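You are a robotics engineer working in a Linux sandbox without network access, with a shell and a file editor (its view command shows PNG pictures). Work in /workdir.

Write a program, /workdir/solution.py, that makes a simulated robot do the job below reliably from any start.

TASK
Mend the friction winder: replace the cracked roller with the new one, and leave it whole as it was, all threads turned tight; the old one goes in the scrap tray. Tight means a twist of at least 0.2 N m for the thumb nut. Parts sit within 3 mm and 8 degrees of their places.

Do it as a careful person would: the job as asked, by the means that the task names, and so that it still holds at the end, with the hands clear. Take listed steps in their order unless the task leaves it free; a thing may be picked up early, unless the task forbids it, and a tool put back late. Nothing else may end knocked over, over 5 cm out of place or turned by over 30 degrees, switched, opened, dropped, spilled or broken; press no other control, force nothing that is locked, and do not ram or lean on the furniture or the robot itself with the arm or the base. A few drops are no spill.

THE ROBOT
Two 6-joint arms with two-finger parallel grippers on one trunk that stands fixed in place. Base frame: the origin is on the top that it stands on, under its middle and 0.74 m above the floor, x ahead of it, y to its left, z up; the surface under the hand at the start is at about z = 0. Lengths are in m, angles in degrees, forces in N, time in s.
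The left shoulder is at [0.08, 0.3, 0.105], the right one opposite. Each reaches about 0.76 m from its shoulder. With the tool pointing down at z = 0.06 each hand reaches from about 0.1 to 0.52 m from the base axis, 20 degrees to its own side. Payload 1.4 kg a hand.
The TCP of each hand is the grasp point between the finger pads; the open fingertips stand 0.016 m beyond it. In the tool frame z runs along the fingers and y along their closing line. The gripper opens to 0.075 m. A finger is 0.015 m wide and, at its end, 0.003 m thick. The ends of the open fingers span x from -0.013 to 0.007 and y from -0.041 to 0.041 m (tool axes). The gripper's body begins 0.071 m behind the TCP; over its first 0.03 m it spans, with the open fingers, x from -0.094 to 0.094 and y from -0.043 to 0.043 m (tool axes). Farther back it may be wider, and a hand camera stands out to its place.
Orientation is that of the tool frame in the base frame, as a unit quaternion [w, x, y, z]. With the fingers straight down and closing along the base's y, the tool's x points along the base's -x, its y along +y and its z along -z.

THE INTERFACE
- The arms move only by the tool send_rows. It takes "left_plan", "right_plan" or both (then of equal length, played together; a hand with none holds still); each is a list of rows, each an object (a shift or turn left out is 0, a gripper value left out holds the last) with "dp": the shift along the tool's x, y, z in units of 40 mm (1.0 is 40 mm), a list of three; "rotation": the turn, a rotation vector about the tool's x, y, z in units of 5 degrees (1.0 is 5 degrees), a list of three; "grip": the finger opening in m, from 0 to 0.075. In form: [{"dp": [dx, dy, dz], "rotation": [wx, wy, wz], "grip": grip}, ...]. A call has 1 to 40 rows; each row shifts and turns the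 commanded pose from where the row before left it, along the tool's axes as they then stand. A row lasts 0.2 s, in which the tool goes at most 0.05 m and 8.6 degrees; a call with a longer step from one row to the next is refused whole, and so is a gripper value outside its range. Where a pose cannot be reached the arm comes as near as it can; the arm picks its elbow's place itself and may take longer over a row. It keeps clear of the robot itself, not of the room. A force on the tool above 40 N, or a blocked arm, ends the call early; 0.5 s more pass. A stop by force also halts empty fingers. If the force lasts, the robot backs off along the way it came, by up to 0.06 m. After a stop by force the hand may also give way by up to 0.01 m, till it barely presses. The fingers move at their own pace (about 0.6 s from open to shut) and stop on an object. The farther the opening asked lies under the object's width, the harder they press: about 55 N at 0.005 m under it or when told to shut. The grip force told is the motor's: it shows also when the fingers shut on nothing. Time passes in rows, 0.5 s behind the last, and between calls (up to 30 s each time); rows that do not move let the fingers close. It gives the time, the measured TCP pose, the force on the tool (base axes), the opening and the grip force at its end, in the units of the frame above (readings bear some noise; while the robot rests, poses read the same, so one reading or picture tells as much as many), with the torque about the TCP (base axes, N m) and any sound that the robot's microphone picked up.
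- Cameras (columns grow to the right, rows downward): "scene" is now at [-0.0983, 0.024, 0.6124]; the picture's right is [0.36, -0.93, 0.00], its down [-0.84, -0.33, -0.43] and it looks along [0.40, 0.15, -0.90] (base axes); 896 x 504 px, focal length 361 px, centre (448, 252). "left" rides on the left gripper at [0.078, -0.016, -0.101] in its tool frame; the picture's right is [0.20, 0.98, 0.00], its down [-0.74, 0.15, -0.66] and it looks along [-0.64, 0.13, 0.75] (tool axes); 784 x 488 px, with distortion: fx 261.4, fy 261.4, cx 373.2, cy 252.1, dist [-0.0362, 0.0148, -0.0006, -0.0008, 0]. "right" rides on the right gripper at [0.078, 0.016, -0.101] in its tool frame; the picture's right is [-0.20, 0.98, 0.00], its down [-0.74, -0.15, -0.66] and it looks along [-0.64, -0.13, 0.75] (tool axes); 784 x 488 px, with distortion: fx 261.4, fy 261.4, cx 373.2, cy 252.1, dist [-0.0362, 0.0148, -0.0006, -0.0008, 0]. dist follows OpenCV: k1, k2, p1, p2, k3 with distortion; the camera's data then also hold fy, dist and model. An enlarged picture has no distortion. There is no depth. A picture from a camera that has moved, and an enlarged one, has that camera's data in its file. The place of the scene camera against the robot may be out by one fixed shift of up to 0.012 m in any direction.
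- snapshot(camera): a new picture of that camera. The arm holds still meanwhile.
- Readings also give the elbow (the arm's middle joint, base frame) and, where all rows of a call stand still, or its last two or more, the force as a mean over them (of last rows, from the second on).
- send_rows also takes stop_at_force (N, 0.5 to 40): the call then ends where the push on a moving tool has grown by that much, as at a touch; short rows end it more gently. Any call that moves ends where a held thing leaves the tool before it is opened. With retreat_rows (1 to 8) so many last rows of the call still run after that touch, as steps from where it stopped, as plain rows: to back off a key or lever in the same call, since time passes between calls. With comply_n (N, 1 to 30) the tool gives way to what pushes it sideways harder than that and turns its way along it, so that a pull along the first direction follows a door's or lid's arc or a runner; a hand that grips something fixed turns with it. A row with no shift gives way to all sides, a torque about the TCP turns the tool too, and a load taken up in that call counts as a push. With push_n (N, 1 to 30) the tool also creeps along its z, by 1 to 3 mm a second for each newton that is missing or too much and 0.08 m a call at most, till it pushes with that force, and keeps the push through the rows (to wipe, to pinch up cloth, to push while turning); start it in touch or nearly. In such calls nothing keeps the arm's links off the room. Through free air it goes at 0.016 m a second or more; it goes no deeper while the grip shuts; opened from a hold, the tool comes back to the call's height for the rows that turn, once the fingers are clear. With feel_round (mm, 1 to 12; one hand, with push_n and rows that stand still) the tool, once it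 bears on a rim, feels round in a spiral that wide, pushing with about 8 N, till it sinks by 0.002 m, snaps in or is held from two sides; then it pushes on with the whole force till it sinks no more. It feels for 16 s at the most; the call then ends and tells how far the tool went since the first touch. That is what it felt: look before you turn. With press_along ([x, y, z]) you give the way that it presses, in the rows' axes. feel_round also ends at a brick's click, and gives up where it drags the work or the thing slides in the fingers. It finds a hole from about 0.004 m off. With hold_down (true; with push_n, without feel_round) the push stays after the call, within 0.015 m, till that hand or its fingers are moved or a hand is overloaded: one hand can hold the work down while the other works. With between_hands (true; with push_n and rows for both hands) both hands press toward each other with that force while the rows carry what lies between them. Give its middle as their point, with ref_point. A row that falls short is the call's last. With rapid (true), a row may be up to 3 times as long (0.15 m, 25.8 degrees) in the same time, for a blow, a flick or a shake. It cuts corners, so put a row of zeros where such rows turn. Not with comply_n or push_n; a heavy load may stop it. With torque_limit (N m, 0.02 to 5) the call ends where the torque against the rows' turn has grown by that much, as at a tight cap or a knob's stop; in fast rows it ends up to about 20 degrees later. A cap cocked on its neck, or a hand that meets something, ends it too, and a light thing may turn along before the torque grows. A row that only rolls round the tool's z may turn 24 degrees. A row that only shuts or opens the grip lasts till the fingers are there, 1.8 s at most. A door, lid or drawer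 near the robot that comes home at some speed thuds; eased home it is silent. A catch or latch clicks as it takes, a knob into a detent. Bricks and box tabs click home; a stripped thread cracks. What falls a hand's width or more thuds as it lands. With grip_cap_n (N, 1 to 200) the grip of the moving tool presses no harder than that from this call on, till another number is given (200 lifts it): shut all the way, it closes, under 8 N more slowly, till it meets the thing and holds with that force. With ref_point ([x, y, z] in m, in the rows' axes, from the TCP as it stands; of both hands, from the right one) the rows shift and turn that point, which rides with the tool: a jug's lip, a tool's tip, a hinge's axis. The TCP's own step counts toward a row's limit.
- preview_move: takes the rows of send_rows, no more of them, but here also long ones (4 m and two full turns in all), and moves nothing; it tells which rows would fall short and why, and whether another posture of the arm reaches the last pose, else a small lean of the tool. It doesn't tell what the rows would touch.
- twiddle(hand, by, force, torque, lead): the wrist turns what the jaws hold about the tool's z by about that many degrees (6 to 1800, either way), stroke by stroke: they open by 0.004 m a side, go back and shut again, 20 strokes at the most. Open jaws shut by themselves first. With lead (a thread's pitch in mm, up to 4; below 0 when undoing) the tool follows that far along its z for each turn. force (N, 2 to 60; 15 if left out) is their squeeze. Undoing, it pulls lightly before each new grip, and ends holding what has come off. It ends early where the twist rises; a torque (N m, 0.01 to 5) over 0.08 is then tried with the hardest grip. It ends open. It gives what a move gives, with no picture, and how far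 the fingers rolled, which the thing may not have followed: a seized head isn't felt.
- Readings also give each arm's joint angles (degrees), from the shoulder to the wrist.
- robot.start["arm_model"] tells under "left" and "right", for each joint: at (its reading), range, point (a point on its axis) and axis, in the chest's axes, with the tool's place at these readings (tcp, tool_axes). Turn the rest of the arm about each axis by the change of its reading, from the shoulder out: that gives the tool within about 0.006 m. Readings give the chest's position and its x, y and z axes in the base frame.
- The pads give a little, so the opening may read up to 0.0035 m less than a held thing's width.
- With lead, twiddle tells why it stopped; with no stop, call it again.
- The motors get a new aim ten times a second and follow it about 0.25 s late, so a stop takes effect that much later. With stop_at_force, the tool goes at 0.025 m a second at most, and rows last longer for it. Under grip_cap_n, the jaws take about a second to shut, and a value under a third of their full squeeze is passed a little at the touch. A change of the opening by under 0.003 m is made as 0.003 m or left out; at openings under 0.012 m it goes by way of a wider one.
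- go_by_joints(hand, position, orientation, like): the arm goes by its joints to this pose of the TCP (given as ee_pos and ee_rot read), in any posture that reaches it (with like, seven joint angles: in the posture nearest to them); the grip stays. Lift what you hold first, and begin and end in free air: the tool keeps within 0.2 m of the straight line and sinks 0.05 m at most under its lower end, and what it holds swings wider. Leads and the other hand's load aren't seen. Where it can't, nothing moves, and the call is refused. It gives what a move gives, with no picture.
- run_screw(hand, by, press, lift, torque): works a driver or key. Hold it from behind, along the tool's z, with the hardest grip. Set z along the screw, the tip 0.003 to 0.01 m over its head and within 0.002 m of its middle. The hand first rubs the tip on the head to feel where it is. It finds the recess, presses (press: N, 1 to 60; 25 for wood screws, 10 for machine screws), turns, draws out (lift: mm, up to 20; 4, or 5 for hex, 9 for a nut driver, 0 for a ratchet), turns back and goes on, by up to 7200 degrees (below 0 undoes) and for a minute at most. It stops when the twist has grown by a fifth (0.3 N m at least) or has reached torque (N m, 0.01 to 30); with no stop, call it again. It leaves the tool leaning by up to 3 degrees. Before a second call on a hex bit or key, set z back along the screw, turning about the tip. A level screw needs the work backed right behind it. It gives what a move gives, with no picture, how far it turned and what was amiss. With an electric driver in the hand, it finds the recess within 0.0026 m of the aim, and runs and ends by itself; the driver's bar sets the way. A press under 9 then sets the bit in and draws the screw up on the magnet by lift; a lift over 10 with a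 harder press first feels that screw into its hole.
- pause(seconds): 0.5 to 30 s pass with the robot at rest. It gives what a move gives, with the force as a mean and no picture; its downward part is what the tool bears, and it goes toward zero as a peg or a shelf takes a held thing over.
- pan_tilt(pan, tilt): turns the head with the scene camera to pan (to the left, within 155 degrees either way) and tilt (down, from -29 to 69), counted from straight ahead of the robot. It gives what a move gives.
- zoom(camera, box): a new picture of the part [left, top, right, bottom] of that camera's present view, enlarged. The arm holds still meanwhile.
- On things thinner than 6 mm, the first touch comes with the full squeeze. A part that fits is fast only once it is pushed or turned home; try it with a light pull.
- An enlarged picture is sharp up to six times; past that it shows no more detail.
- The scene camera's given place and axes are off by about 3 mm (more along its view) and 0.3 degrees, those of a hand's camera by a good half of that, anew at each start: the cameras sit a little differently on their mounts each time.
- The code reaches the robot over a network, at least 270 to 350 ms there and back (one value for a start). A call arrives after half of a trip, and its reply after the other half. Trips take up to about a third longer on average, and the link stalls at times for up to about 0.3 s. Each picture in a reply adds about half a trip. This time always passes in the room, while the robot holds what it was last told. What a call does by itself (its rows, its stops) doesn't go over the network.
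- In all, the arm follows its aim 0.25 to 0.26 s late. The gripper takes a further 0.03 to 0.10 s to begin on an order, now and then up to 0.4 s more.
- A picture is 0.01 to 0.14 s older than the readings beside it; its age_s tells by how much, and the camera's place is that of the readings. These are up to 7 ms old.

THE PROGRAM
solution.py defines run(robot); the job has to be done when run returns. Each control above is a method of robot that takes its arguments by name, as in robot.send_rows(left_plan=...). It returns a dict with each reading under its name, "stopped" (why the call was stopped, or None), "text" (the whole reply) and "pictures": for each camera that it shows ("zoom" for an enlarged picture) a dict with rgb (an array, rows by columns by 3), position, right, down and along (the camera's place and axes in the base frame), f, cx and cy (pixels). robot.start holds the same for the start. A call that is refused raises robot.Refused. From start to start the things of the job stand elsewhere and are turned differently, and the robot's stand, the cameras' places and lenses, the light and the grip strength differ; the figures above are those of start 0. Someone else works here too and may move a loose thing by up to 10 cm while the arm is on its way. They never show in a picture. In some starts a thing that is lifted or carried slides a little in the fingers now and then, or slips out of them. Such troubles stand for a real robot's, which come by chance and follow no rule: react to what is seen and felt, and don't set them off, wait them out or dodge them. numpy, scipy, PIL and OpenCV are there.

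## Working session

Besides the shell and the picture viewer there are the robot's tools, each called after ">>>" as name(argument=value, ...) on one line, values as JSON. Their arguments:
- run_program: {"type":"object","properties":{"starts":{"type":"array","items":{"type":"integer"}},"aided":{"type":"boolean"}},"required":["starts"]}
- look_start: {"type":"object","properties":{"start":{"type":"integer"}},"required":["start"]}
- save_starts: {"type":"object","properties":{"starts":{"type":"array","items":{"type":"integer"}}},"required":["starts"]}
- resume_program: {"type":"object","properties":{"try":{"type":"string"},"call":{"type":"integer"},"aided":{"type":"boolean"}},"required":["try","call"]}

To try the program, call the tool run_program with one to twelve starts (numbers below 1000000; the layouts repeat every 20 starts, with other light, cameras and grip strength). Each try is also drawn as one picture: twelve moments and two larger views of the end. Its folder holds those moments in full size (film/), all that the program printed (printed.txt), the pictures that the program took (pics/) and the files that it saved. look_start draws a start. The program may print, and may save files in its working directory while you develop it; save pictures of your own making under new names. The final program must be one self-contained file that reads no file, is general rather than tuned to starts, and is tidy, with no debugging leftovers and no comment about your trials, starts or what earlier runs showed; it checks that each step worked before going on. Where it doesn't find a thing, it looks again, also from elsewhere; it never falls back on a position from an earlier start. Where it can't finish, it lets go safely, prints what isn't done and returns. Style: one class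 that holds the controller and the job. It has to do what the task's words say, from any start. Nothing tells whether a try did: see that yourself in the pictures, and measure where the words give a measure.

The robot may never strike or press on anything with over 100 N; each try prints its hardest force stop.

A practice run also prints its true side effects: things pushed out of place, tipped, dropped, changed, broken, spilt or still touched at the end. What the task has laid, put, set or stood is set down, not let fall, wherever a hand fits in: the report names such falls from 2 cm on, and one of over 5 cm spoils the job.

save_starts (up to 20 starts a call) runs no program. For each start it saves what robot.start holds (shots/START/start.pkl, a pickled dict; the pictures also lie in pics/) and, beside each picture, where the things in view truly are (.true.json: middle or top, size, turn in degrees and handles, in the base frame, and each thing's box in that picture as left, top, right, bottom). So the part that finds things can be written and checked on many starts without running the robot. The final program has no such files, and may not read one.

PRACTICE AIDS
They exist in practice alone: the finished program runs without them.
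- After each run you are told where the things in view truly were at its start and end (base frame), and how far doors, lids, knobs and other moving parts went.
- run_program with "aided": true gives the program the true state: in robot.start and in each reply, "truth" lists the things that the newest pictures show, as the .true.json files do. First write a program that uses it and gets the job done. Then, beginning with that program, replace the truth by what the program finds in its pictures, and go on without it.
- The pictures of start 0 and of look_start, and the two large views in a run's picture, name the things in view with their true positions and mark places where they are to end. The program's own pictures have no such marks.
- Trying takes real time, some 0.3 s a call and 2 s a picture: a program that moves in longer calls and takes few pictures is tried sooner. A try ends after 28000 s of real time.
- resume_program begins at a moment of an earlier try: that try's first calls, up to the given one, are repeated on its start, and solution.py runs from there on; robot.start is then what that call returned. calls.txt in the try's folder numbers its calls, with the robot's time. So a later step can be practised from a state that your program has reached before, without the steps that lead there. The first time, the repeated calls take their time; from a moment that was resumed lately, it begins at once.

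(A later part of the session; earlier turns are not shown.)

View /workdir/pics/all0.png

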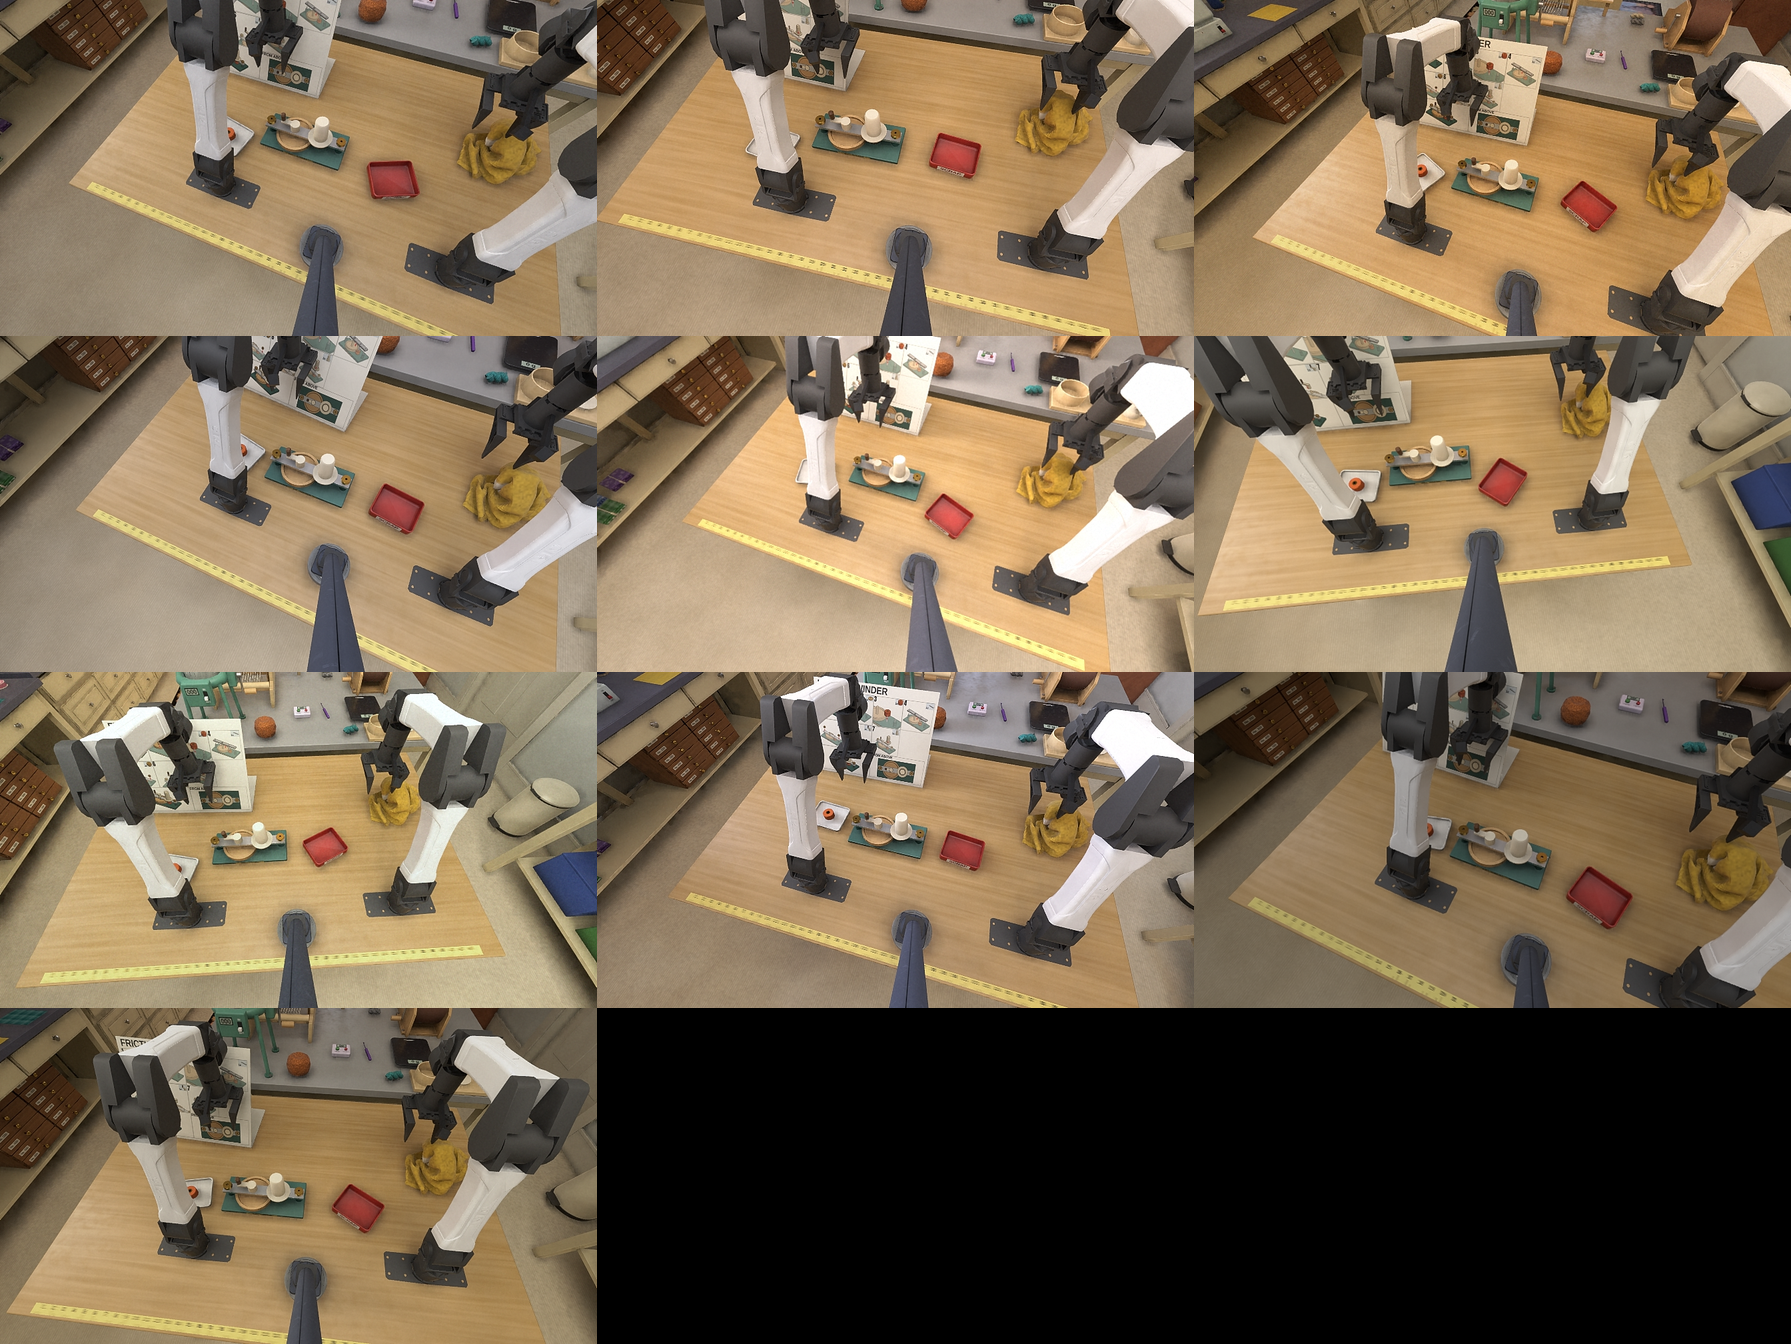

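```bash
cd /workdir; cat > solution.py <<'EOF'
import numpy as np
from scipy.spatial.transform import Rotation as Rot
def q2R(q): return Rot.from_quat([q[1],q[2],q[3],q[0]]).as_matrix()
def R2q(R):
    q=Rot.from_matrix(R).as_quat(); return [float(q[3]),float(q[0]),float(q[1]),float(q[2])]
def run(robot):
    s=robot.start
    print(s['text'])
    print([m for m in dir(robot) if not m.startswith('_')])
    r=robot.zoom(camera='scene',box=[380,160,540,260]); print(r['text'], {k:v for k,v in r['pictures']['zoom'].items() if k!='rgb'})
    r=robot.send_rows(left_plan=[{'dp':[0,0,-0.5]}]*5); print(r['text'], r['pictures'].keys())
    r=robot.go_by_joints(hand='left',position=[0.15,0.6,0.25],orientation=R2q(Rot.from_euler('z',70,degrees=True).as_matrix()@np.diag([-1.,1,-1]))); print(r['text'])
    r=robot.pan_tilt(pan=25,tilt=40); print(r['text'],r['pictures'].keys())
    r=robot.snapshot(camera='scene')
    p=r['pictures']['scene']
    def proj(X):
        d=np.array(X)-p['position']; z=d@p['along']; return p['cx']+p['f']*(d@p['right'])/z, p['cy']+p['f']*(d@p['down'])/z
    u,v=proj([0.53,0.368,0.133])
    r=robot.zoom(camera='scene',box=[int(u-110),int(v-80),int(u+110),int(v+80)])
    for du in (-45,45):
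        for dv in (-30,30):
            r=robot.zoom(camera='scene',box=[int(u+du-55),int(v+dv-40),int(u+du+55),int(v+dv+40)])
    u,v=proj([0.27,0.14,0.04])
    r=robot.zoom(camera='scene',box=[int(u-80),int(v-50),int(u+80),int(v+50)])
    u,v=proj([0.205,0.355,0.015])
    r=robot.zoom(camera='scene',box=[int(u-50),int(v-35),int(u+50),int(v+35)])
EOF
```

```text
(no output)
```

>>> run_program(starts=[0], aided=true)

```text
start 0: the program crashed; ended at 2 s after 3 calls; force stops 0; side effects: none; picture: runs/002_start0/film.png
truly, at the start (base frame, m): drive wheel middle [0.27, 0.17, 0.04], turned -90.0 degrees; new roller middle [0.205, 0.355, 0.015], turned -102.0 degrees; bridge bar middle [0.27, 0.14, 0.044], turned -90.0 degrees; thumb nut middle [0.27, 0.242, 0.056], turned -90.0 degrees; thumb nut middle [0.27, 0.038, 0.056], turned -90.0 degrees; winder crank middle [0.27, 0.184, 0.077], turned -90.0 degrees; yarn cone middle [0.27, 0.096, 0.086], turned -90.0 degrees; winder scrap top [0.236, -0.122, 0.004], turned -67.0 degrees; yellow t-shirt middle [0.428, -0.386, 0.032], its own corners (two of the hem, then the upper outer ends) [[0.349, -0.39, 0.001], [0.421, -0.382, 0.001], [0.477, -0.484, 0.001], [0.373, -0.309, 0.001]], the middle of its top edge [0.512, -0.408, 0.005], 20% lying open; leaflet middle [0.53, 0.368, 0.133], turned -90.0 degrees; winder base middle [0.27, 0.14, 0.032], turned -90.0 degrees; spares tray middle [0.205, 0.355, 0.006], turned -102.0 degrees; scrap tray middle [0.236, -0.122, 0.014], turned -67.0 degrees
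truly, at the end (base frame, m): drive wheel middle [0.27, 0.17, 0.04], turned -90.0 degrees; new roller middle [0.205, 0.355, 0.015], turned -102.0 degrees; bridge bar middle [0.27, 0.14, 0.044], turned -90.0 degrees; thumb nut middle [0.27, 0.242, 0.056], turned -90.0 degrees; thumb nut middle [0.27, 0.038, 0.056], turned -90.0 degrees; winder crank middle [0.27, 0.184, 0.077], turned -90.0 degrees; yarn cone middle [0.27, 0.096, 0.086], turned -90.0 degrees; cracked roller middle [0.27, 0.097, 0.025], turned -90.0 degrees; winder scrap top [0.236, -0.122, 0.004], turned -67.0 degrees; yellow t-shirt middle [0.428, -0.386, 0.032], its own corners (two of the hem, then the upper outer ends) [[0.349, -0.39, 0.001], [0.421, -0.382, 0.001], [0.477, -0.484, 0.001], [0.373, -0.309, 0.001]], the middle of its top edge [0.512, -0.408, 0.005], 20% lying open; leaflet middle [0.53, 0.368, 0.133], turned -90.0 degrees; winder base middle [0.27, 0.14, 0.032], turned -90.0 degrees; spares tray middle [0.205, 0.355, 0.006], turned -102.0 degrees; scrap tray middle [0.236, -0.122, 0.014], turned -67.0 degrees
oint angles: [0.4, 26.1, 0.0, 73.0, 82.2, 89.7, 0.4]
left_elbow: [0.1962, 0.2993, 0.342]
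right_ee_pos: [0.3982, -0.2968, 0.1279]
right_ee_rot: [-0.011, 0.001, 1.0, 0.002]
right_ft_force: [-0.4, 0.1, -0.1]
right_wrist_torque: [0.0, 0.01, -0.03]
right_gripper_width: 0.0751
right_finger_force: 0.0
right_joint angles: [0.4, 26.2, 0.0, 71.9, 83.2, 89.8, 0.5]
right_elbow: [0.1971, -0.2989, 0.342]
chest position: [-0.0001, 0.0, 0.1048]
chest axes: [[1.0, 0.0, 0.0], [0.0, 1.0, 0.0], [0.0, 0.0, 1.0]]
head pan, tilt: [21.3, 64.7]
['Refused', 'start']
5.04 times; it has an f, cx and cy of its own {'position': array([-0.0983,  0.024 ,  0.6124]), 'right': array([ 0.3627, -0.9319,  0.    ]), 'down': array([-0.8425, -0.3279, -0.4274]), 'along': array([ 0.3983,  0.155 , -0.9041]), 'f': 1820.5, 'cx': 387.5, 'cy': 463.7, 'age_s': 0.033}
clock: 1.6
left_ee_pos: [0.3977, 0.2959, 0.1479]
left_ee_rot: [-0.009, 0.001, 1.0, -0.003]
left_ft_force: [-2.8, 0.1, -1.6]
left_wrist_torque: [0.02, -0.03, -0.01]
left_gripper_width: 0.0751
left_finger_force: 0.0
left_joint angles: [0.5, 26.5, 0.0, 66.7, 87.8, 89.7, 0.4]
left_elbow: [0.1978, 0.299, 0.3409]
left hand out of reach, approached as far as the arm can: row 2 (row 2: joint 4 at its end (1 is at the shoulder); short by 0.017 m and 0.0 degrees)
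right_ee_pos: [0.3982, -0.2967, 0.1279]
right_ee_rot: [-0.011, 0.001, 1.0, 0.002]
right_ft_force: [0.4, -0.1, 0.1]
right_wrist_torque: [0.04, -0.01, -0.03]
right_gripper_width: 0.0751
right_finger_force: 0.0
right_joint angles: [0.4, 26.2, 0.0, 71.8, 83.2, 89.8, 0.5]
right_elbow: [0.1971, -0.2989, 0.342]
left joints allow a turn about the tool's z of: [120.0, -120.0]
chest position: [-0.0001, 0.0, 0.1048]
chest axes: [[1.0, 0.0, 0.0], [0.0, 1.0, 0.0], [0.0, 0.0, 1.0]]
head pan, tilt: [21.3, 64.7] dict_keys([])
Traceback (most recent call last):
  File "solution.py", line 12, in run
    r=robot.go_by_joints(hand='left',position=[0.15,0.6,0.25],orientation=R2q(Rot.from_euler('z',70,degrees=True).as_matrix()@np.diag([-1.,1,-1]))); print(r['text'])
Refused: it found no way there; nothing moved
```

```bash
cd /workdir; ls -R runs | head -40; cat runs/002_start0/calls.txt; mkdir -p dev; cat > dev/kin.py <<'EOF'
import numpy as np, pickle
from scipy.spatial.transform import Rotation as Rot
from scipy.optimize import least_squares
def q2R(q): return Rot.from_quat([q[1],q[2],q[3],q[0]]).as_matrix()
class Kin:
    def __init__(s,m,chest):
        s.m=m; s.at=np.array(m['at']); s.rng=np.array(m['range']); s.pt=np.array(m['point'])+chest; s.ax=np.array(m['axis'])
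        s.tcp=np.array(m['tcp'])+chest; s.R0=np.array(m['tool_axes']).T
        s.J=[0,1,3,4,5,6]
    def fk(s,q):
        R=np.eye(3);t=np.zeros(3)
        for j in s.J:
            a=s.ax[j]/np.linalg.norm(s.ax[j]); Rj=Rot.from_rotvec(a*np.radians(q[j]-s.at[j])).as_matrix()
            t=R@(s.pt[j]-Rj@s.pt[j])+t; R=R@Rj
        return R@s.tcp+t, R@s.R0
    def ik(s,p,R,q0=None):
        q0=s.at.copy() if q0 is None else np.array(q0,float)
        def f(x):
            q=q0.copy(); q[s.J]=x; pp,RR=s.fk(q)
            return np.r_[(pp-p)*1000, Rot.from_matrix(RR@R.T).as_rotvec()*200]
        r=least_squares(f,np.clip(q0[s.J],s.rng[s.J,0]+.01,s.rng[s.J,1]-.01),bounds=(s.rng[s.J,0],s.rng[s.J,1]))
        q=q0.copy(); q[s.J]=r.x
        return q, np.linalg.norm(r.fun)
s0=pickle.load(open('/workdir/shots/0/start.pkl','rb'))
K={h:Kin(s0['arm_model'][h],np.array(s0['chest position'])) for h in('left','right')}
def down(yaw): return Rot.from_euler('z',yaw,degrees=True).as_matrix()@np.diag([-1.,1,-1])
if __name__=='__main__':
    k=K['left']
    print(k.fk([0.5, 26.5, 0.0, 66.7, 87.8, 89.7, 0.4]))
    for yaw in (0,-45,-90,45,90):
      print('yaw',yaw)
      for x in np.arange(0.16,0.62,0.04):
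        zs=[z for z in np.arange(0.0,0.3,0.01) if k.ik(np.array([x,0.3,z]),down(yaw))[1]<0.5]
        print('  %.2f'%(x-0.06), (round(min(zs),2),round(max(zs),2)) if zs else None, np.round(k.ik(np.array([x,0.3,0.06]),down(yaw))[0],0))
      if yaw==-90: break
EOF
python3 dev/kin.py
```

```text
runs:
002_start0

runs/002_start0:
calls.txt
film
film.png
pics
printed.txt
solution.py

runs/002_start0/film:
00_0s.png
01_0s.png
02_0s.png
03_0s.png
04_0s.png
05_0s.png
06_2s.png
07_2s.png
08_2s.png
09_2s.png
10_2s.png
11_2s.png

runs/002_start0/pics:
000_left.json
000_left.png
000_right.json
000_right.png
000_scene.json
000_scene.png
001_zoom.json
001_zoom.png
1 0.2 s zoom
2 1.6 s send_rows
(array([0.39740791, 0.29587017, 0.14785666]), array([[-0.99982394,  0.00174082, -0.01750476],
       [ 0.00182237,  0.99999589, -0.00514005],
       [ 0.01749817, -0.00515824, -0.99982267]]))
yaw 0
  0.10 (np.float64(0.0), np.float64(0.15)) [  0. -28.   0. 141.  68.  90.   0.]
  0.14 (np.float64(0.0), np.float64(0.16)) [  0. -18.   0. 135.  64.  90.   0.]
  0.18 (np.float64(0.0), np.float64(0.17)) [  0.  -9.   0. 127.  61.  90.   0.]
  0.22 (np.float64(0.0), np.float64(0.18)) [  0.   0.   0. 119.  60.  90.   0.]
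  0.26 (np.float64(0.0), np.float64(0.17)) [  0.   9.   0. 110.  61.  90.   0.]
  0.30 (np.float64(0.0), np.float64(0.16)) [ 0. 17.  0. 99. 63. 90.  0.]
  0.34 (np.float64(0.0), np.float64(0.15)) [-0. 26.  0. 87. 67. 90.  0.]
  0.38 (np.float64(0.0), np.float64(0.12)) [-0. 35.  0. 73. 72. 90.  0.]
  0.42 (np.float64(0.0), np.float64(0.09)) [-0. 47.  0. 54. 80. 90.  0.]
  0.46 (np.float64(0.0), np.float64(0.03)) [-0. 59.  0. 31. 88. 90.  0.]
  0.50 None [-0. 65.  0. 20. 88. 90.  0.]
  0.54 None [-0. 69.  0. 14. 86. 90.  0.]
yaw -45
  0.10 (np.float64(0.0), np.float64(0.14)) [ 13. -31.   0. 142.  69.  90. -32.]
  0.14 (np.float64(0.0), np.float64(0.16)) [ 10. -21.   0. 136.  64.  90. -35.]
  0.18 (np.float64(0.0), np.float64(0.17)) [  8. -11.   0. 129.  62.  90. -37.]
  0.22 (np.float64(0.0), np.float64(0.18)) [  7.  -2.   0. 122.  61.  90. -38.]
  0.26 (np.float64(0.0), np.float64(0.17)) [  6.   6.   0. 113.  61.  90. -39.]
  0.30 (np.float64(0.0), np.float64(0.17)) [  5.  15.   0. 103.  63.  90. -40.]
  0.34 (np.float64(0.0), np.float64(0.15)) [  5.  23.   0.  91.  66.  90. -40.]
  0.38 (np.float64(0.0), np.float64(0.13)) [  4.  32.   0.  78.  70.  90. -41.]
  0.42 (np.float64(0.0), np.float64(0.1)) [  4.  43.   0.  60.  77.  90. -41.]
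  0.46 (np.float64(0.0), np.float64(0.05)) [  4.  58.   0.  34.  88.  90. -41.]
  0.50 None [  3.  64.   0.  23.  88.  90. -42.]
  0.54 None [  3.  69.   0.  14.  87.  90. -43.]
yaw -90
  0.10 (np.float64(0.0), np.float64(0.12)) [ 24. -38.   0. 145.  73.  90. -66.]
  0.14 (np.float64(0.0), np.float64(0.15)) [ 17. -28.   0. 140.  67.  90. -73.]
  0.18 (np.float64(0.0), np.float64(0.16)) [ 14. -18.   0. 134.  63.  90. -76.]
  0.22 (np.float64(0.0), np.float64(0.17)) [ 11.  -8.   0. 127.  61.  90. -79.]
  0.26 (np.float64(0.0), np.float64(0.18)) [ 10.   0.   0. 119.  60.  90. -80.]
  0.30 (np.float64(0.0), np.float64(0.17)) [  8.   9.   0. 110.  61.  90. -82.]
  0.34 (np.float64(0.0), np.float64(0.16)) [  7.  17.   0. 100.  63.  90. -83.]
  0.38 (np.float64(0.0), np.float64(0.15)) [  7.  26.   0.  88.  67.  90. -83.]
  0.42 (np.float64(0.0), np.float64(0.13)) [  6.  35.   0.  74.  71.  90. -84.]
  0.46 (np.float64(0.0), np.float64(0.09)) [  5.  46.   0.  55.  79.  90. -85.]
  0.50 (np.float64(0.0), np.float64(0.03)) [  5.  59.   0.  31.  88.  90. -85.]
  0.54 None [  5.  65.   0.  20.  88.  90. -86.]
```

```bash
cd /workdir; cat > solution.py <<'EOF'
import numpy as np
from scipy.spatial.transform import Rotation as Rot
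def q2R(q): return Rot.from_quat([q[1],q[2],q[3],q[0]]).as_matrix()
def R2q(R):
    q=Rot.from_matrix(R).as_quat(); return [float(q[3]),float(q[0]),float(q[1]),float(q[2])]
def run(robot):
    s=robot.start
    r=robot.go_by_joints(hand='left',position=[0.12,0.55,0.15],orientation=R2q(Rot.from_euler('z',70,degrees=True).as_matrix()@np.diag([-1.,1,-1]))); print(r['text'])
    r=robot.pan_tilt(pan=25,tilt=40); print(r['text'],r['pictures'].keys())
    r=robot.snapshot(camera='scene')
    p=r['pictures']['scene']
    def proj(X):
        d=np.array(X)-p['position']; z=d@p['along']; return p['cx']+p['f']*(d@p['right'])/z, p['cy']+p['f']*(d@p['down'])/z
    u,v=proj([0.53,0.368,0.133])
    r=robot.zoom(camera='scene',box=[int(u-110),int(v-80),int(u+110),int(v+80)])
    for du in (-45,45):
        for dv in (-30,30):
            r=robot.zoom(camera='scene',box=[int(u+du-55),int(v+dv-40),int(u+du+55),int(v+dv+40)])
    u,v=proj([0.27,0.14,0.04])
    r=robot.zoom(camera='scene',box=[int(u-80),int(v-50),int(u+80),int(v+50)])
    u,v=proj([0.205,0.355,0.015])
    r=robot.zoom(camera='scene',box=[int(u-50),int(v-35),int(u+50),int(v+35)])
EOF
```

```text
(no output)
```

>>> run_program(starts=[0], aided=true)

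```text
start 0: the program ran to its end; ended at 8 s after 10 calls; force stops 0; side effects: none; picture: runs/003_start0/film.png
truly, at the start (base frame, m): drive wheel middle [0.27, 0.17, 0.04], turned -90.0 degrees; new roller middle [0.205, 0.355, 0.015], turned -102.0 degrees; bridge bar middle [0.27, 0.14, 0.044], turned -90.0 degrees; thumb nut middle [0.27, 0.242, 0.056], turned -90.0 degrees; thumb nut middle [0.27, 0.038, 0.056], turned -90.0 degrees; winder crank middle [0.27, 0.184, 0.077], turned -90.0 degrees; yarn cone middle [0.27, 0.096, 0.086], turned -90.0 degrees; winder scrap top [0.236, -0.122, 0.004], turned -67.0 degrees; yellow t-shirt middle [0.428, -0.386, 0.032], its own corners (two of the hem, then the upper outer ends) [[0.349, -0.39, 0.001], [0.421, -0.382, 0.001], [0.477, -0.484, 0.001], [0.373, -0.309, 0.001]], the middle of its top edge [0.512, -0.408, 0.005], 20% lying open; leaflet middle [0.53, 0.368, 0.133], turned -90.0 degrees; winder base middle [0.27, 0.14, 0.032], turned -90.0 degrees; spares tray middle [0.205, 0.355, 0.006], turned -102.0 degrees; scrap tray middle [0.236, -0.122, 0.014], turned -67.0 degrees
truly, at the end (base frame, m): drive wheel middle [0.27, 0.17, 0.04], turned -90.0 degrees; new roller middle [0.205, 0.355, 0.015], turned -102.0 degrees; bridge bar middle [0.27, 0.14, 0.044], turned -90.0 degrees; thumb nut middle [0.27, 0.242, 0.056], turned -90.0 degrees; thumb nut middle [0.27, 0.038, 0.056], turned -90.0 degrees; winder crank middle [0.27, 0.184, 0.077], turned -90.0 degrees; yarn cone middle [0.27, 0.096, 0.086], turned -90.0 degrees; winder scrap top [0.236, -0.122, 0.004], turned -67.0 degrees; yellow t-shirt middle [0.428, -0.386, 0.032], its own corners (two of the hem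, then the upper outer ends) [[0.349, -0.39, 0.001], [0.421, -0.382, 0.001], [0.477, -0.484, 0.001], [0.373, -0.309, 0.001]], the middle of its top edge [0.512, -0.408, 0.005], 20% lying open; spares tray middle [0.205, 0.355, 0.006], turned -102.0 degrees; scrap tray middle [0.236, -0.122, 0.014], turned -67.0 degrees; leaflet middle [0.53, 0.368, 0.133], turned -90.0 degrees
clock: 1.8
left_ee_pos: [0.1202, 0.5524, 0.1497]
left_ee_rot: [0.001, -0.574, 0.819, 0.004]
left_ft_force: [-0.2, -3.8, -2.6]
left_wrist_torque: [0.1, 0.0, 0.0]
left_gripper_width: 0.0751
left_finger_force: 0.0
left_joint angles: [-75.5, 6.7, 0.0, 91.9, 81.1, 90.3, -5.4]
left_elbow: [0.0728, 0.349, 0.3669]
right_ee_pos: [0.3982, -0.297, 0.1279]
right_ee_rot: [-0.011, 0.001, 1.0, 0.002]
right_ft_force: [1.0, 0.1, 0.4]
right_wrist_torque: [0.04, -0.01, -0.03]
right_gripper_width: 0.0751
right_finger_force: 0.0
right_joint angles: [0.3, 26.2, 0.0, 71.9, 83.2, 89.8, 0.5]
right_elbow: [0.1961, -0.299, 0.3418]
chest position: [-0.0001, 0.0, 0.1048]
chest axes: [[1.0, 0.0001, 0.0], [-0.0001, 1.0, 0.0], [0.0, 0.0, 1.0]]
head pan, tilt: [21.3, 64.7]
clock: 3.4
left_ee_pos: [0.1202, 0.5519, 0.1498]
left_ee_rot: [0.0, -0.573, 0.819, 0.003]
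left_ft_force: [0.6, 1.2, 1.3]
left_wrist_torque: [0.02, -0.01, 0.01]
left_gripper_width: 0.0751
left_finger_force: 0.0
left_joint angles: [-75.5, 6.6, 0.0, 91.9, 81.2, 90.3, -5.4]
left_elbow: [0.0728, 0.349, 0.3669]
right_ee_pos: [0.3982, -0.2968, 0.1279]
right_ee_rot: [-0.011, 0.001, 1.0, 0.002]
right_ft_force: [0.2, 0.6, 0.9]
right_wrist_torque: [0.01, 0.0, 0.01]
right_gripper_width: 0.0751
right_finger_force: 0.0
right_joint angles: [0.4, 26.2, 0.0, 71.8, 83.2, 89.8, 0.5]
right_elbow: [0.197, -0.2989, 0.3421]
chest position: [-0.0001, 0.0, 0.1048]
chest axes: [[1.0, 0.0, 0.0], [0.0, 1.0, 0.0], [0.0, 0.0, 1.0]]
head pan, tilt: [25.1, 40.0] dict_keys([])
```

```bash
cd /workdir; ls runs/003_start0/pics
```

```text
000_left.json
000_left.png
000_right.json
000_right.png
000_scene.json
000_scene.png
003_scene.json
003_scene.png
004_zoom.json
004_zoom.png
005_zoom.json
005_zoom.png
006_zoom.json
006_zoom.png
007_zoom.json
007_zoom.png
008_zoom.json
008_zoom.png
009_zoom.json
009_zoom.png
010_zoom.json
010_zoom.png
```

View /workdir/runs/003_start0/film.png

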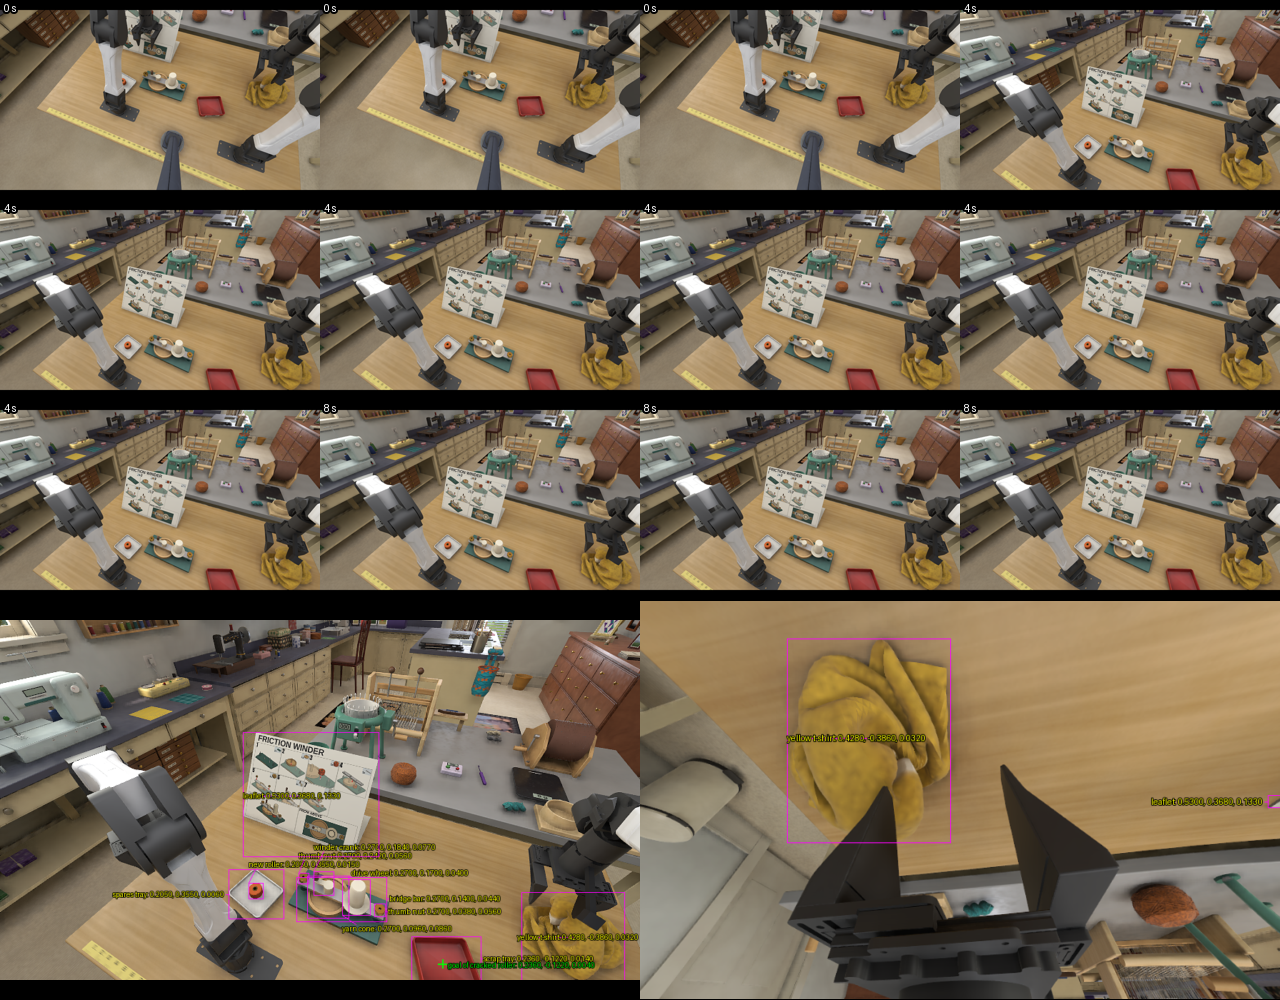

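View /workdir/runs/003_start0/pics/004_zoom.png

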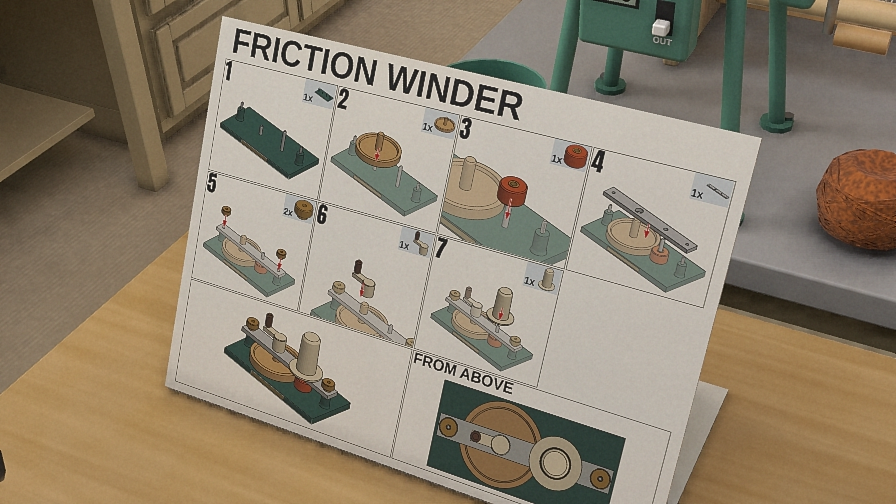

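View /workdir/runs/003_start0/pics/009_zoom.png

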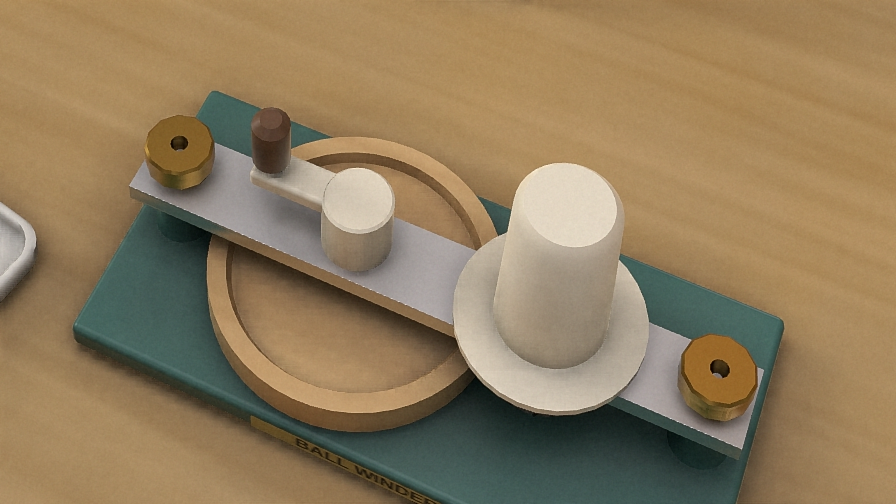

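View /workdir/runs/003_start0/pics/010_zoom.png

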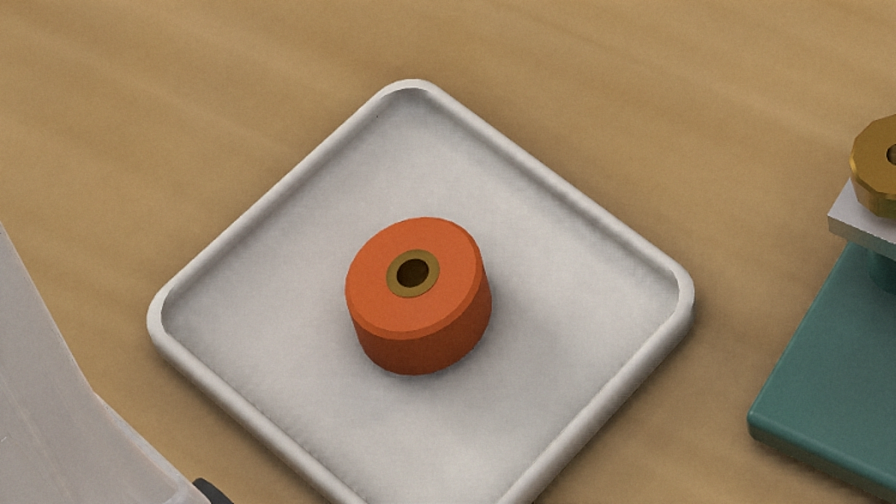

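View /workdir/runs/003_start0/pics/005_zoom.png

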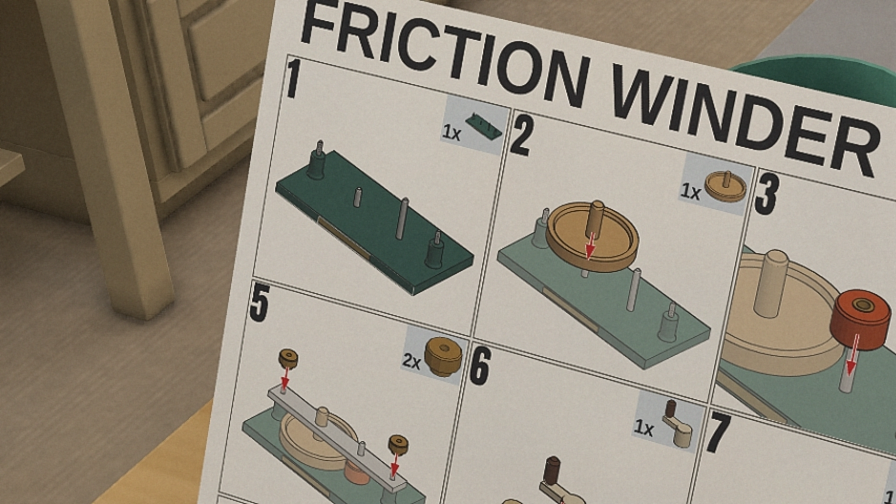

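View /workdir/runs/003_start0/pics/006_zoom.png

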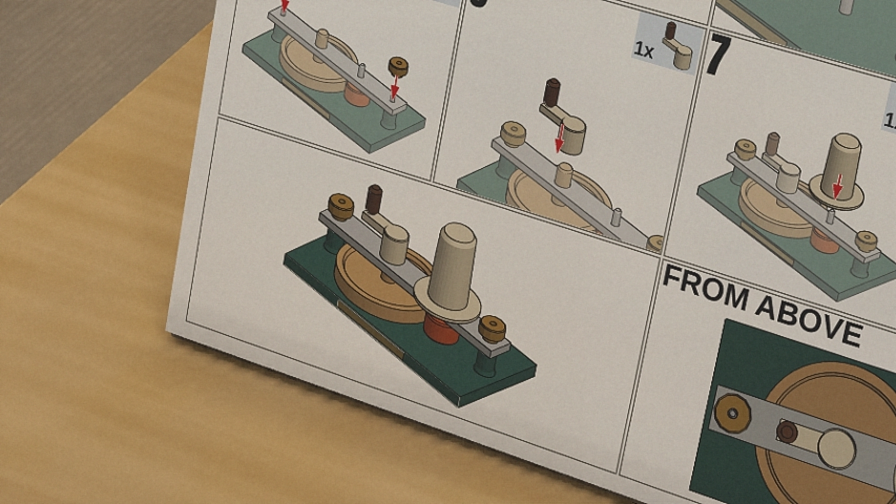

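View /workdir/runs/003_start0/pics/007_zoom.png

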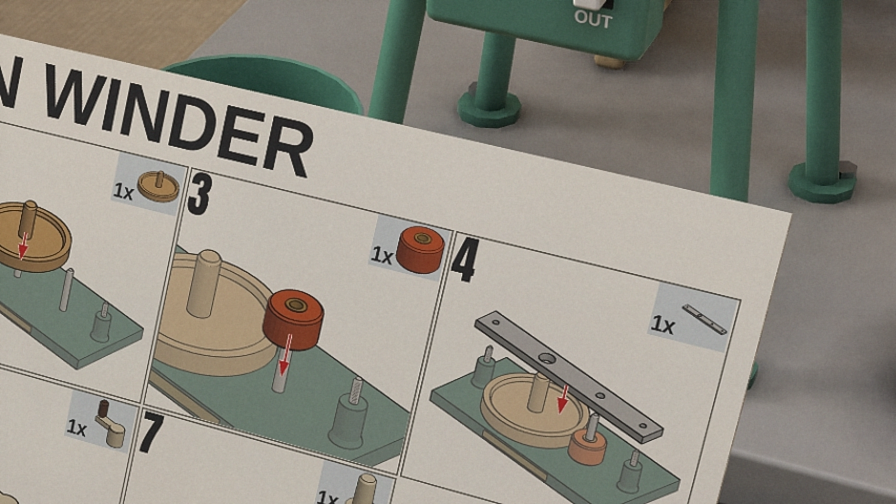

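View /workdir/runs/003_start0/pics/008_zoom.png

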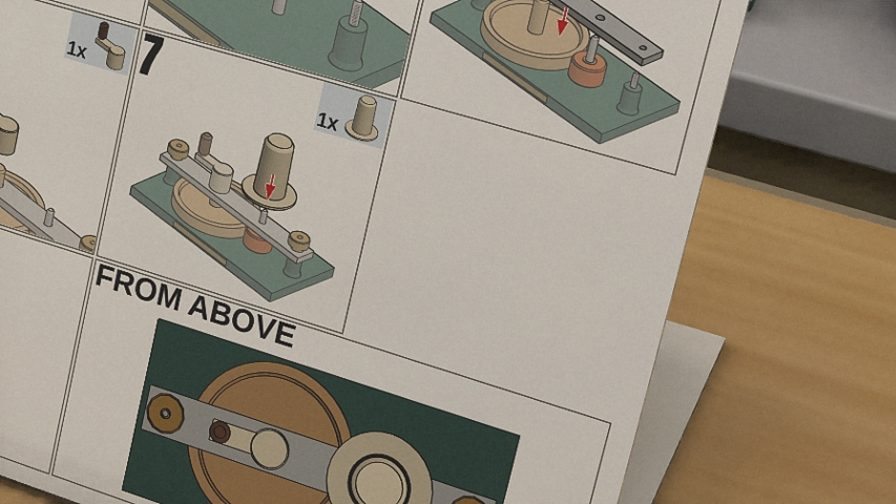

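```bash
cd /workdir; cat > dev/lib0.py <<'EOF'
import numpy as np, os, pickle
from scipy.spatial.transform import Rotation as Rot
np.set_printoptions(precision=2,suppress=True,linewidth=200)
def q2R(q): return Rot.from_quat([q[1],q[2],q[3],q[0]]).as_matrix()
def R2q(R):
    q=Rot.from_matrix(R).as_quat(); return [float(q[3]),float(q[0]),float(q[1]),float(q[2])]
def down(yaw,pitch=0): return Rot.from_euler('z',yaw,degrees=True).as_matrix()@Rot.from_euler('y',-pitch,degrees=True).as_matrix()@np.diag([-1.,1,-1])
class Arm:
    def __init__(s,robot,hand):
        s.robot=robot; s.h=hand; s.take(robot.start); s.cp=s.p.copy(); s.cR=s.R.copy(); s.log=[]
    def take(s,r):
        s.r=r
        s.p=np.array(r[s.h+'_ee_pos']); s.R=q2R(r[s.h+'_ee_rot']); s.F=np.array(r[s.h+'_ft_force']); s.T=np.array(r[s.h+'_wrist_torque'])
        s.w=r[s.h+'_gripper_width']; s.q=np.array(r[s.h+'_joint angles']); s.ff=r[s.h+'_finger_force']
        return r
    def rows(s,p0,R0,p,R,step=0.03,astep=7):
        rv=Rot.from_matrix(R0.T@R).as_rotvec()
        n=int(max(1,np.ceil(np.linalg.norm(p-p0)/step),np.ceil(np.degrees(np.linalg.norm(rv))/astep)))
        out=[]
        for i in range(n):
            Ri=R0@Rot.from_rotvec(rv*i/n).as_matrix()
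            out.append({'dp':(Ri.T@(p-p0)/n/0.04).tolist(),'rotation':(np.degrees(rv)/n/5).tolist()})
        return out
    def send(s,rows,**kw):
        return s.take(s.robot.send_rows(**{s.h+'_plan':rows},**kw))
    def show(s,tag=''):
        print(tag,'t',s.r['clock'],'p',s.p*1000,'q',s.q,'F',s.F,'T',s.T,'w',s.w,s.ff,s.r['stopped'])
EOF
cat > dev/e1.py <<'EOF'
def run(robot):
    print(os.getcwd(), os.listdir('.'))
    a=Arm(robot,'left'); a.show('start')
    P=np.array([0.27,0.242,0.13]); R=down(-10)
    a.send(a.rows(a.p,a.R,P,R)); a.show('moved'); print(np.degrees(Rot.from_matrix(a.R@R.T).as_rotvec()))
    for i in range(3):
        a.send([{}]); a.show('zero')
    for ax in range(3):
        for sg in (1,-1):
            for i in range(6):
                p0=a.p.copy(); d=np.zeros(3); d[ax]=sg*0.001
                a.send([{'dp':(a.R.T@d/0.04).tolist()}]); print(ax,sg,(a.p-p0)*1000,(a.p-P)*1000,a.F)
    robot.snapshot(camera='left')
    r=robot.zoom(camera='left',box=[200,0,580,240]); print(r['text'])
    print(r.keys())
    robot.snapshot(camera='scene')
EOF
cat dev/lib0.py dev/e1.py > solution.py
```

```text
(no output)
```

>>> run_program(starts=[0], aided=true)

```text
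start 0: the program ran to its end; ended at 44 s after 43 calls; force stops 0; side effects: none; picture: runs/004_start0/film.png
truly, at the start (base frame, m): drive wheel middle [0.27, 0.17, 0.04], turned -90.0 degrees; new roller middle [0.205, 0.355, 0.015], turned -102.0 degrees; bridge bar middle [0.27, 0.14, 0.044], turned -90.0 degrees; thumb nut middle [0.27, 0.242, 0.056], turned -90.0 degrees; thumb nut middle [0.27, 0.038, 0.056], turned -90.0 degrees; winder crank middle [0.27, 0.184, 0.077], turned -90.0 degrees; yarn cone middle [0.27, 0.096, 0.086], turned -90.0 degrees; winder scrap top [0.236, -0.122, 0.004], turned -67.0 degrees; yellow t-shirt middle [0.428, -0.386, 0.032], its own corners (two of the hem, then the upper outer ends) [[0.349, -0.39, 0.001], [0.421, -0.382, 0.001], [0.477, -0.484, 0.001], [0.373, -0.309, 0.001]], the middle of its top edge [0.512, -0.408, 0.005], 20% lying open; leaflet middle [0.53, 0.368, 0.133], turned -90.0 degrees; winder base middle [0.27, 0.14, 0.032], turned -90.0 degrees; spares tray middle [0.205, 0.355, 0.006], turned -102.0 degrees; scrap tray middle [0.236, -0.122, 0.014], turned -67.0 degrees
truly, at the end (base frame, m): drive wheel middle [0.27, 0.17, 0.04], turned -90.0 degrees; new roller middle [0.205, 0.355, 0.015], turned -102.0 degrees; bridge bar middle [0.27, 0.14, 0.044], turned -90.0 degrees; thumb nut middle [0.27, 0.242, 0.056], turned -90.0 degrees; thumb nut middle [0.27, 0.038, 0.056], turned -90.0 degrees; winder crank middle [0.27, 0.184, 0.077], turned -90.0 degrees; yarn cone middle [0.27, 0.096, 0.086], turned -90.0 degrees; cracked roller middle [0.27, 0.097, 0.025], turned -90.0 degrees; winder scrap top [0.236, -0.122, 0.004], turned -67.0 degrees; yellow t-shirt middle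 [0.428, -0.386, 0.032], its own corners (two of the hem, then the upper outer ends) [[0.349, -0.39, 0.001], [0.421, -0.382, 0.001], [0.477, -0.484, 0.001], [0.373, -0.309, 0.001]], the middle of its top edge [0.512, -0.408, 0.005], 20% lying open; winder base middle [0.27, 0.14, 0.032], turned -90.0 degrees; spares tray middle [0.205, 0.355, 0.006], turned -102.0 degrees; scrap tray middle [0.236, -0.122, 0.014], turned -67.0 degrees; leaflet middle [0.53, 0.368, 0.133], turned -90.0 degrees
ro t 2.8 p [270.6 240.9 129.6] q [ 14.6  -1.8   0.  105.4  76.8  89.7   4.4] F [2.  0.2 0. ] T [-0.02 -0.01 -0.02] w 0.0751 0.0 None
zero t 3.8 p [270.6 240.9 129.6] q [ 14.6  -1.8   0.  105.4  76.8  89.7   4.4] F [-0.1 -0.3  0.9] T [ 0.01  0.04 -0.01] w 0.0751 0.1 None
zero t 4.8 p [270.6 240.9 129.6] q [ 14.6  -1.8   0.  105.4  76.8  89.7   4.4] F [2.  0.1 0.4] T [ 0.01 -0.02 -0.03] w 0.0751 0.0 None
0 1 [0.2 0.6 0.1] [ 0.8 -0.5 -0.3] [ 3.3 -1.   0.9]
0 1 [-0.1 -0.3  0. ] [ 0.7 -0.8 -0.3] [-1.2  1.  -1. ]
0 1 [ 0.1  0.5 -0.1] [ 0.8 -0.3 -0.4] [-1.7  0.5 -1.1]
0 1 [ 1.   0.3 -0.1] [ 1.8  0.  -0.5] [-2.3  0.1 -0.9]
0 1 [ 1.  -0.3  0.1] [ 2.8 -0.3 -0.4] [-1.3  0.1 -0.8]
0 1 [ 1.1 -0.1 -0.4] [ 3.9 -0.4 -0.8] [-5.   1.5 -2.4]
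0 -1 [-0.3  0.6  0.2] [ 3.6  0.2 -0.6] [-0.2  0.   0.5]
0 -1 [-0.1 -0.2  0. ] [ 3.5  0.  -0.6] [-0.8 -0.5  0.6]
0 -1 [-0.3  0.   1. ] [3.2 0.  0.4] [ 1.3 -0.1  0.3]
0 -1 [0. 0. 0.] [3.2 0.  0.4] [ 0.7 -0.6  1.5]
0 -1 [-1.6 -0.6 -1.1] [ 1.6 -0.6 -0.7] [1.9 0.4 2.4]
0 -1 [-1.2  0.5  0.1] [ 0.4 -0.1 -0.6] [ 1.  -0.2  2. ]
1 1 [0.3 0.8 0. ] [ 0.7  0.7 -0.6] [ 1.  -0.4  0.5]
1 1 [-0.1  0.7 -0.1] [ 0.6  1.4 -0.7] [1.1 0.1 2.2]
1 1 [0.3 0.8 0.3] [ 0.9  2.2 -0.4] [ 2.3 -1.2  0.9]
1 1 [ 0.1  0.9 -0.2] [ 1.   3.1 -0.6] [ 0.4 -1.3  0. ]
1 1 [-0.3  1.5  0.1] [ 0.7  4.6 -0.5] [ 0.8 -0.4 -0.2]
1 1 [-0.8  0.4 -0.4] [-0.1  5.  -0.9] [ 2.4 -0.5  0.8]
1 -1 [ 0.1 -0.7  0.1] [ 0.   4.3 -0.8] [-0.9  0.9 -0.6]
1 -1 [-0.3 -0.6  0.2] [-0.3  3.7 -0.6] [-0.6  0.5  0.5]
1 -1 [ 0.  -0.2  0.3] [-0.3  3.5 -0.3] [-1.6  0.5 -0.5]
1 -1 [ 0.2 -0.3  0. ] [-0.1  3.2 -0.3] [0.2 1.9 0. ]
1 -1 [ 0.1 -1.6  0.1] [ 0.   1.6 -0.2] [1.  1.2 1.2]
1 -1 [-0.7 -1.5  0.1] [-0.7  0.1 -0.1] [-1.1  0.3 -1.5]
2 1 [ 0.4 -0.2  0.9] [-0.3 -0.1  0.8] [-2.1  1.5 -2.7]
2 1 [-0.2  0.   0.2] [-0.5 -0.1  1. ] [-0.9  1.1 -1.8]
2 1 [ 0.3 -0.1  1. ] [-0.2 -0.2  2. ] [-1.1  1.2 -0.7]
2 1 [-0.1  0.2  1. ] [-0.3  0.   3. ] [-1.1  0.5 -1.1]
2 1 [ 0.2 -0.1  0.8] [-0.1 -0.1  3.8] [-0.5  0.6 -0.5]
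2 1 [0.1 0.  0.8] [ 0.  -0.1  4.6] [-1.1 -0.7 -1.4]
2 -1 [ 0.4  0.2 -0.4] [0.4 0.1 4.2] [-1.2  1.3 -0.6]
2 -1 [ 0.1  0.1 -0.1] [0.5 0.2 4.1] [ 1.7 -0.1  2.2]
2 -1 [-0.2 -0.1  0. ] [0.3 0.1 4.1] [ 1.1 -0.4  0.6]
2 -1 [-0.5 -0.1 -1.8] [-0.2  0.   2.3] [1.8 0.5 2.2]
2 -1 [ 0.   0.2 -1.3] [-0.2  0.2  1. ] [1.1 0.5 0.3]
2 -1 [-0.1  0.   0. ] [-0.3  0.2  1. ] [ 1.1  0.  -0.1]
1.99 times; it has an f, cx and cy of its own
dict_keys(['stopped', 'text', '1.99 times; it has an f, cx and cy of its own', 'truth', 'pictures'])
```

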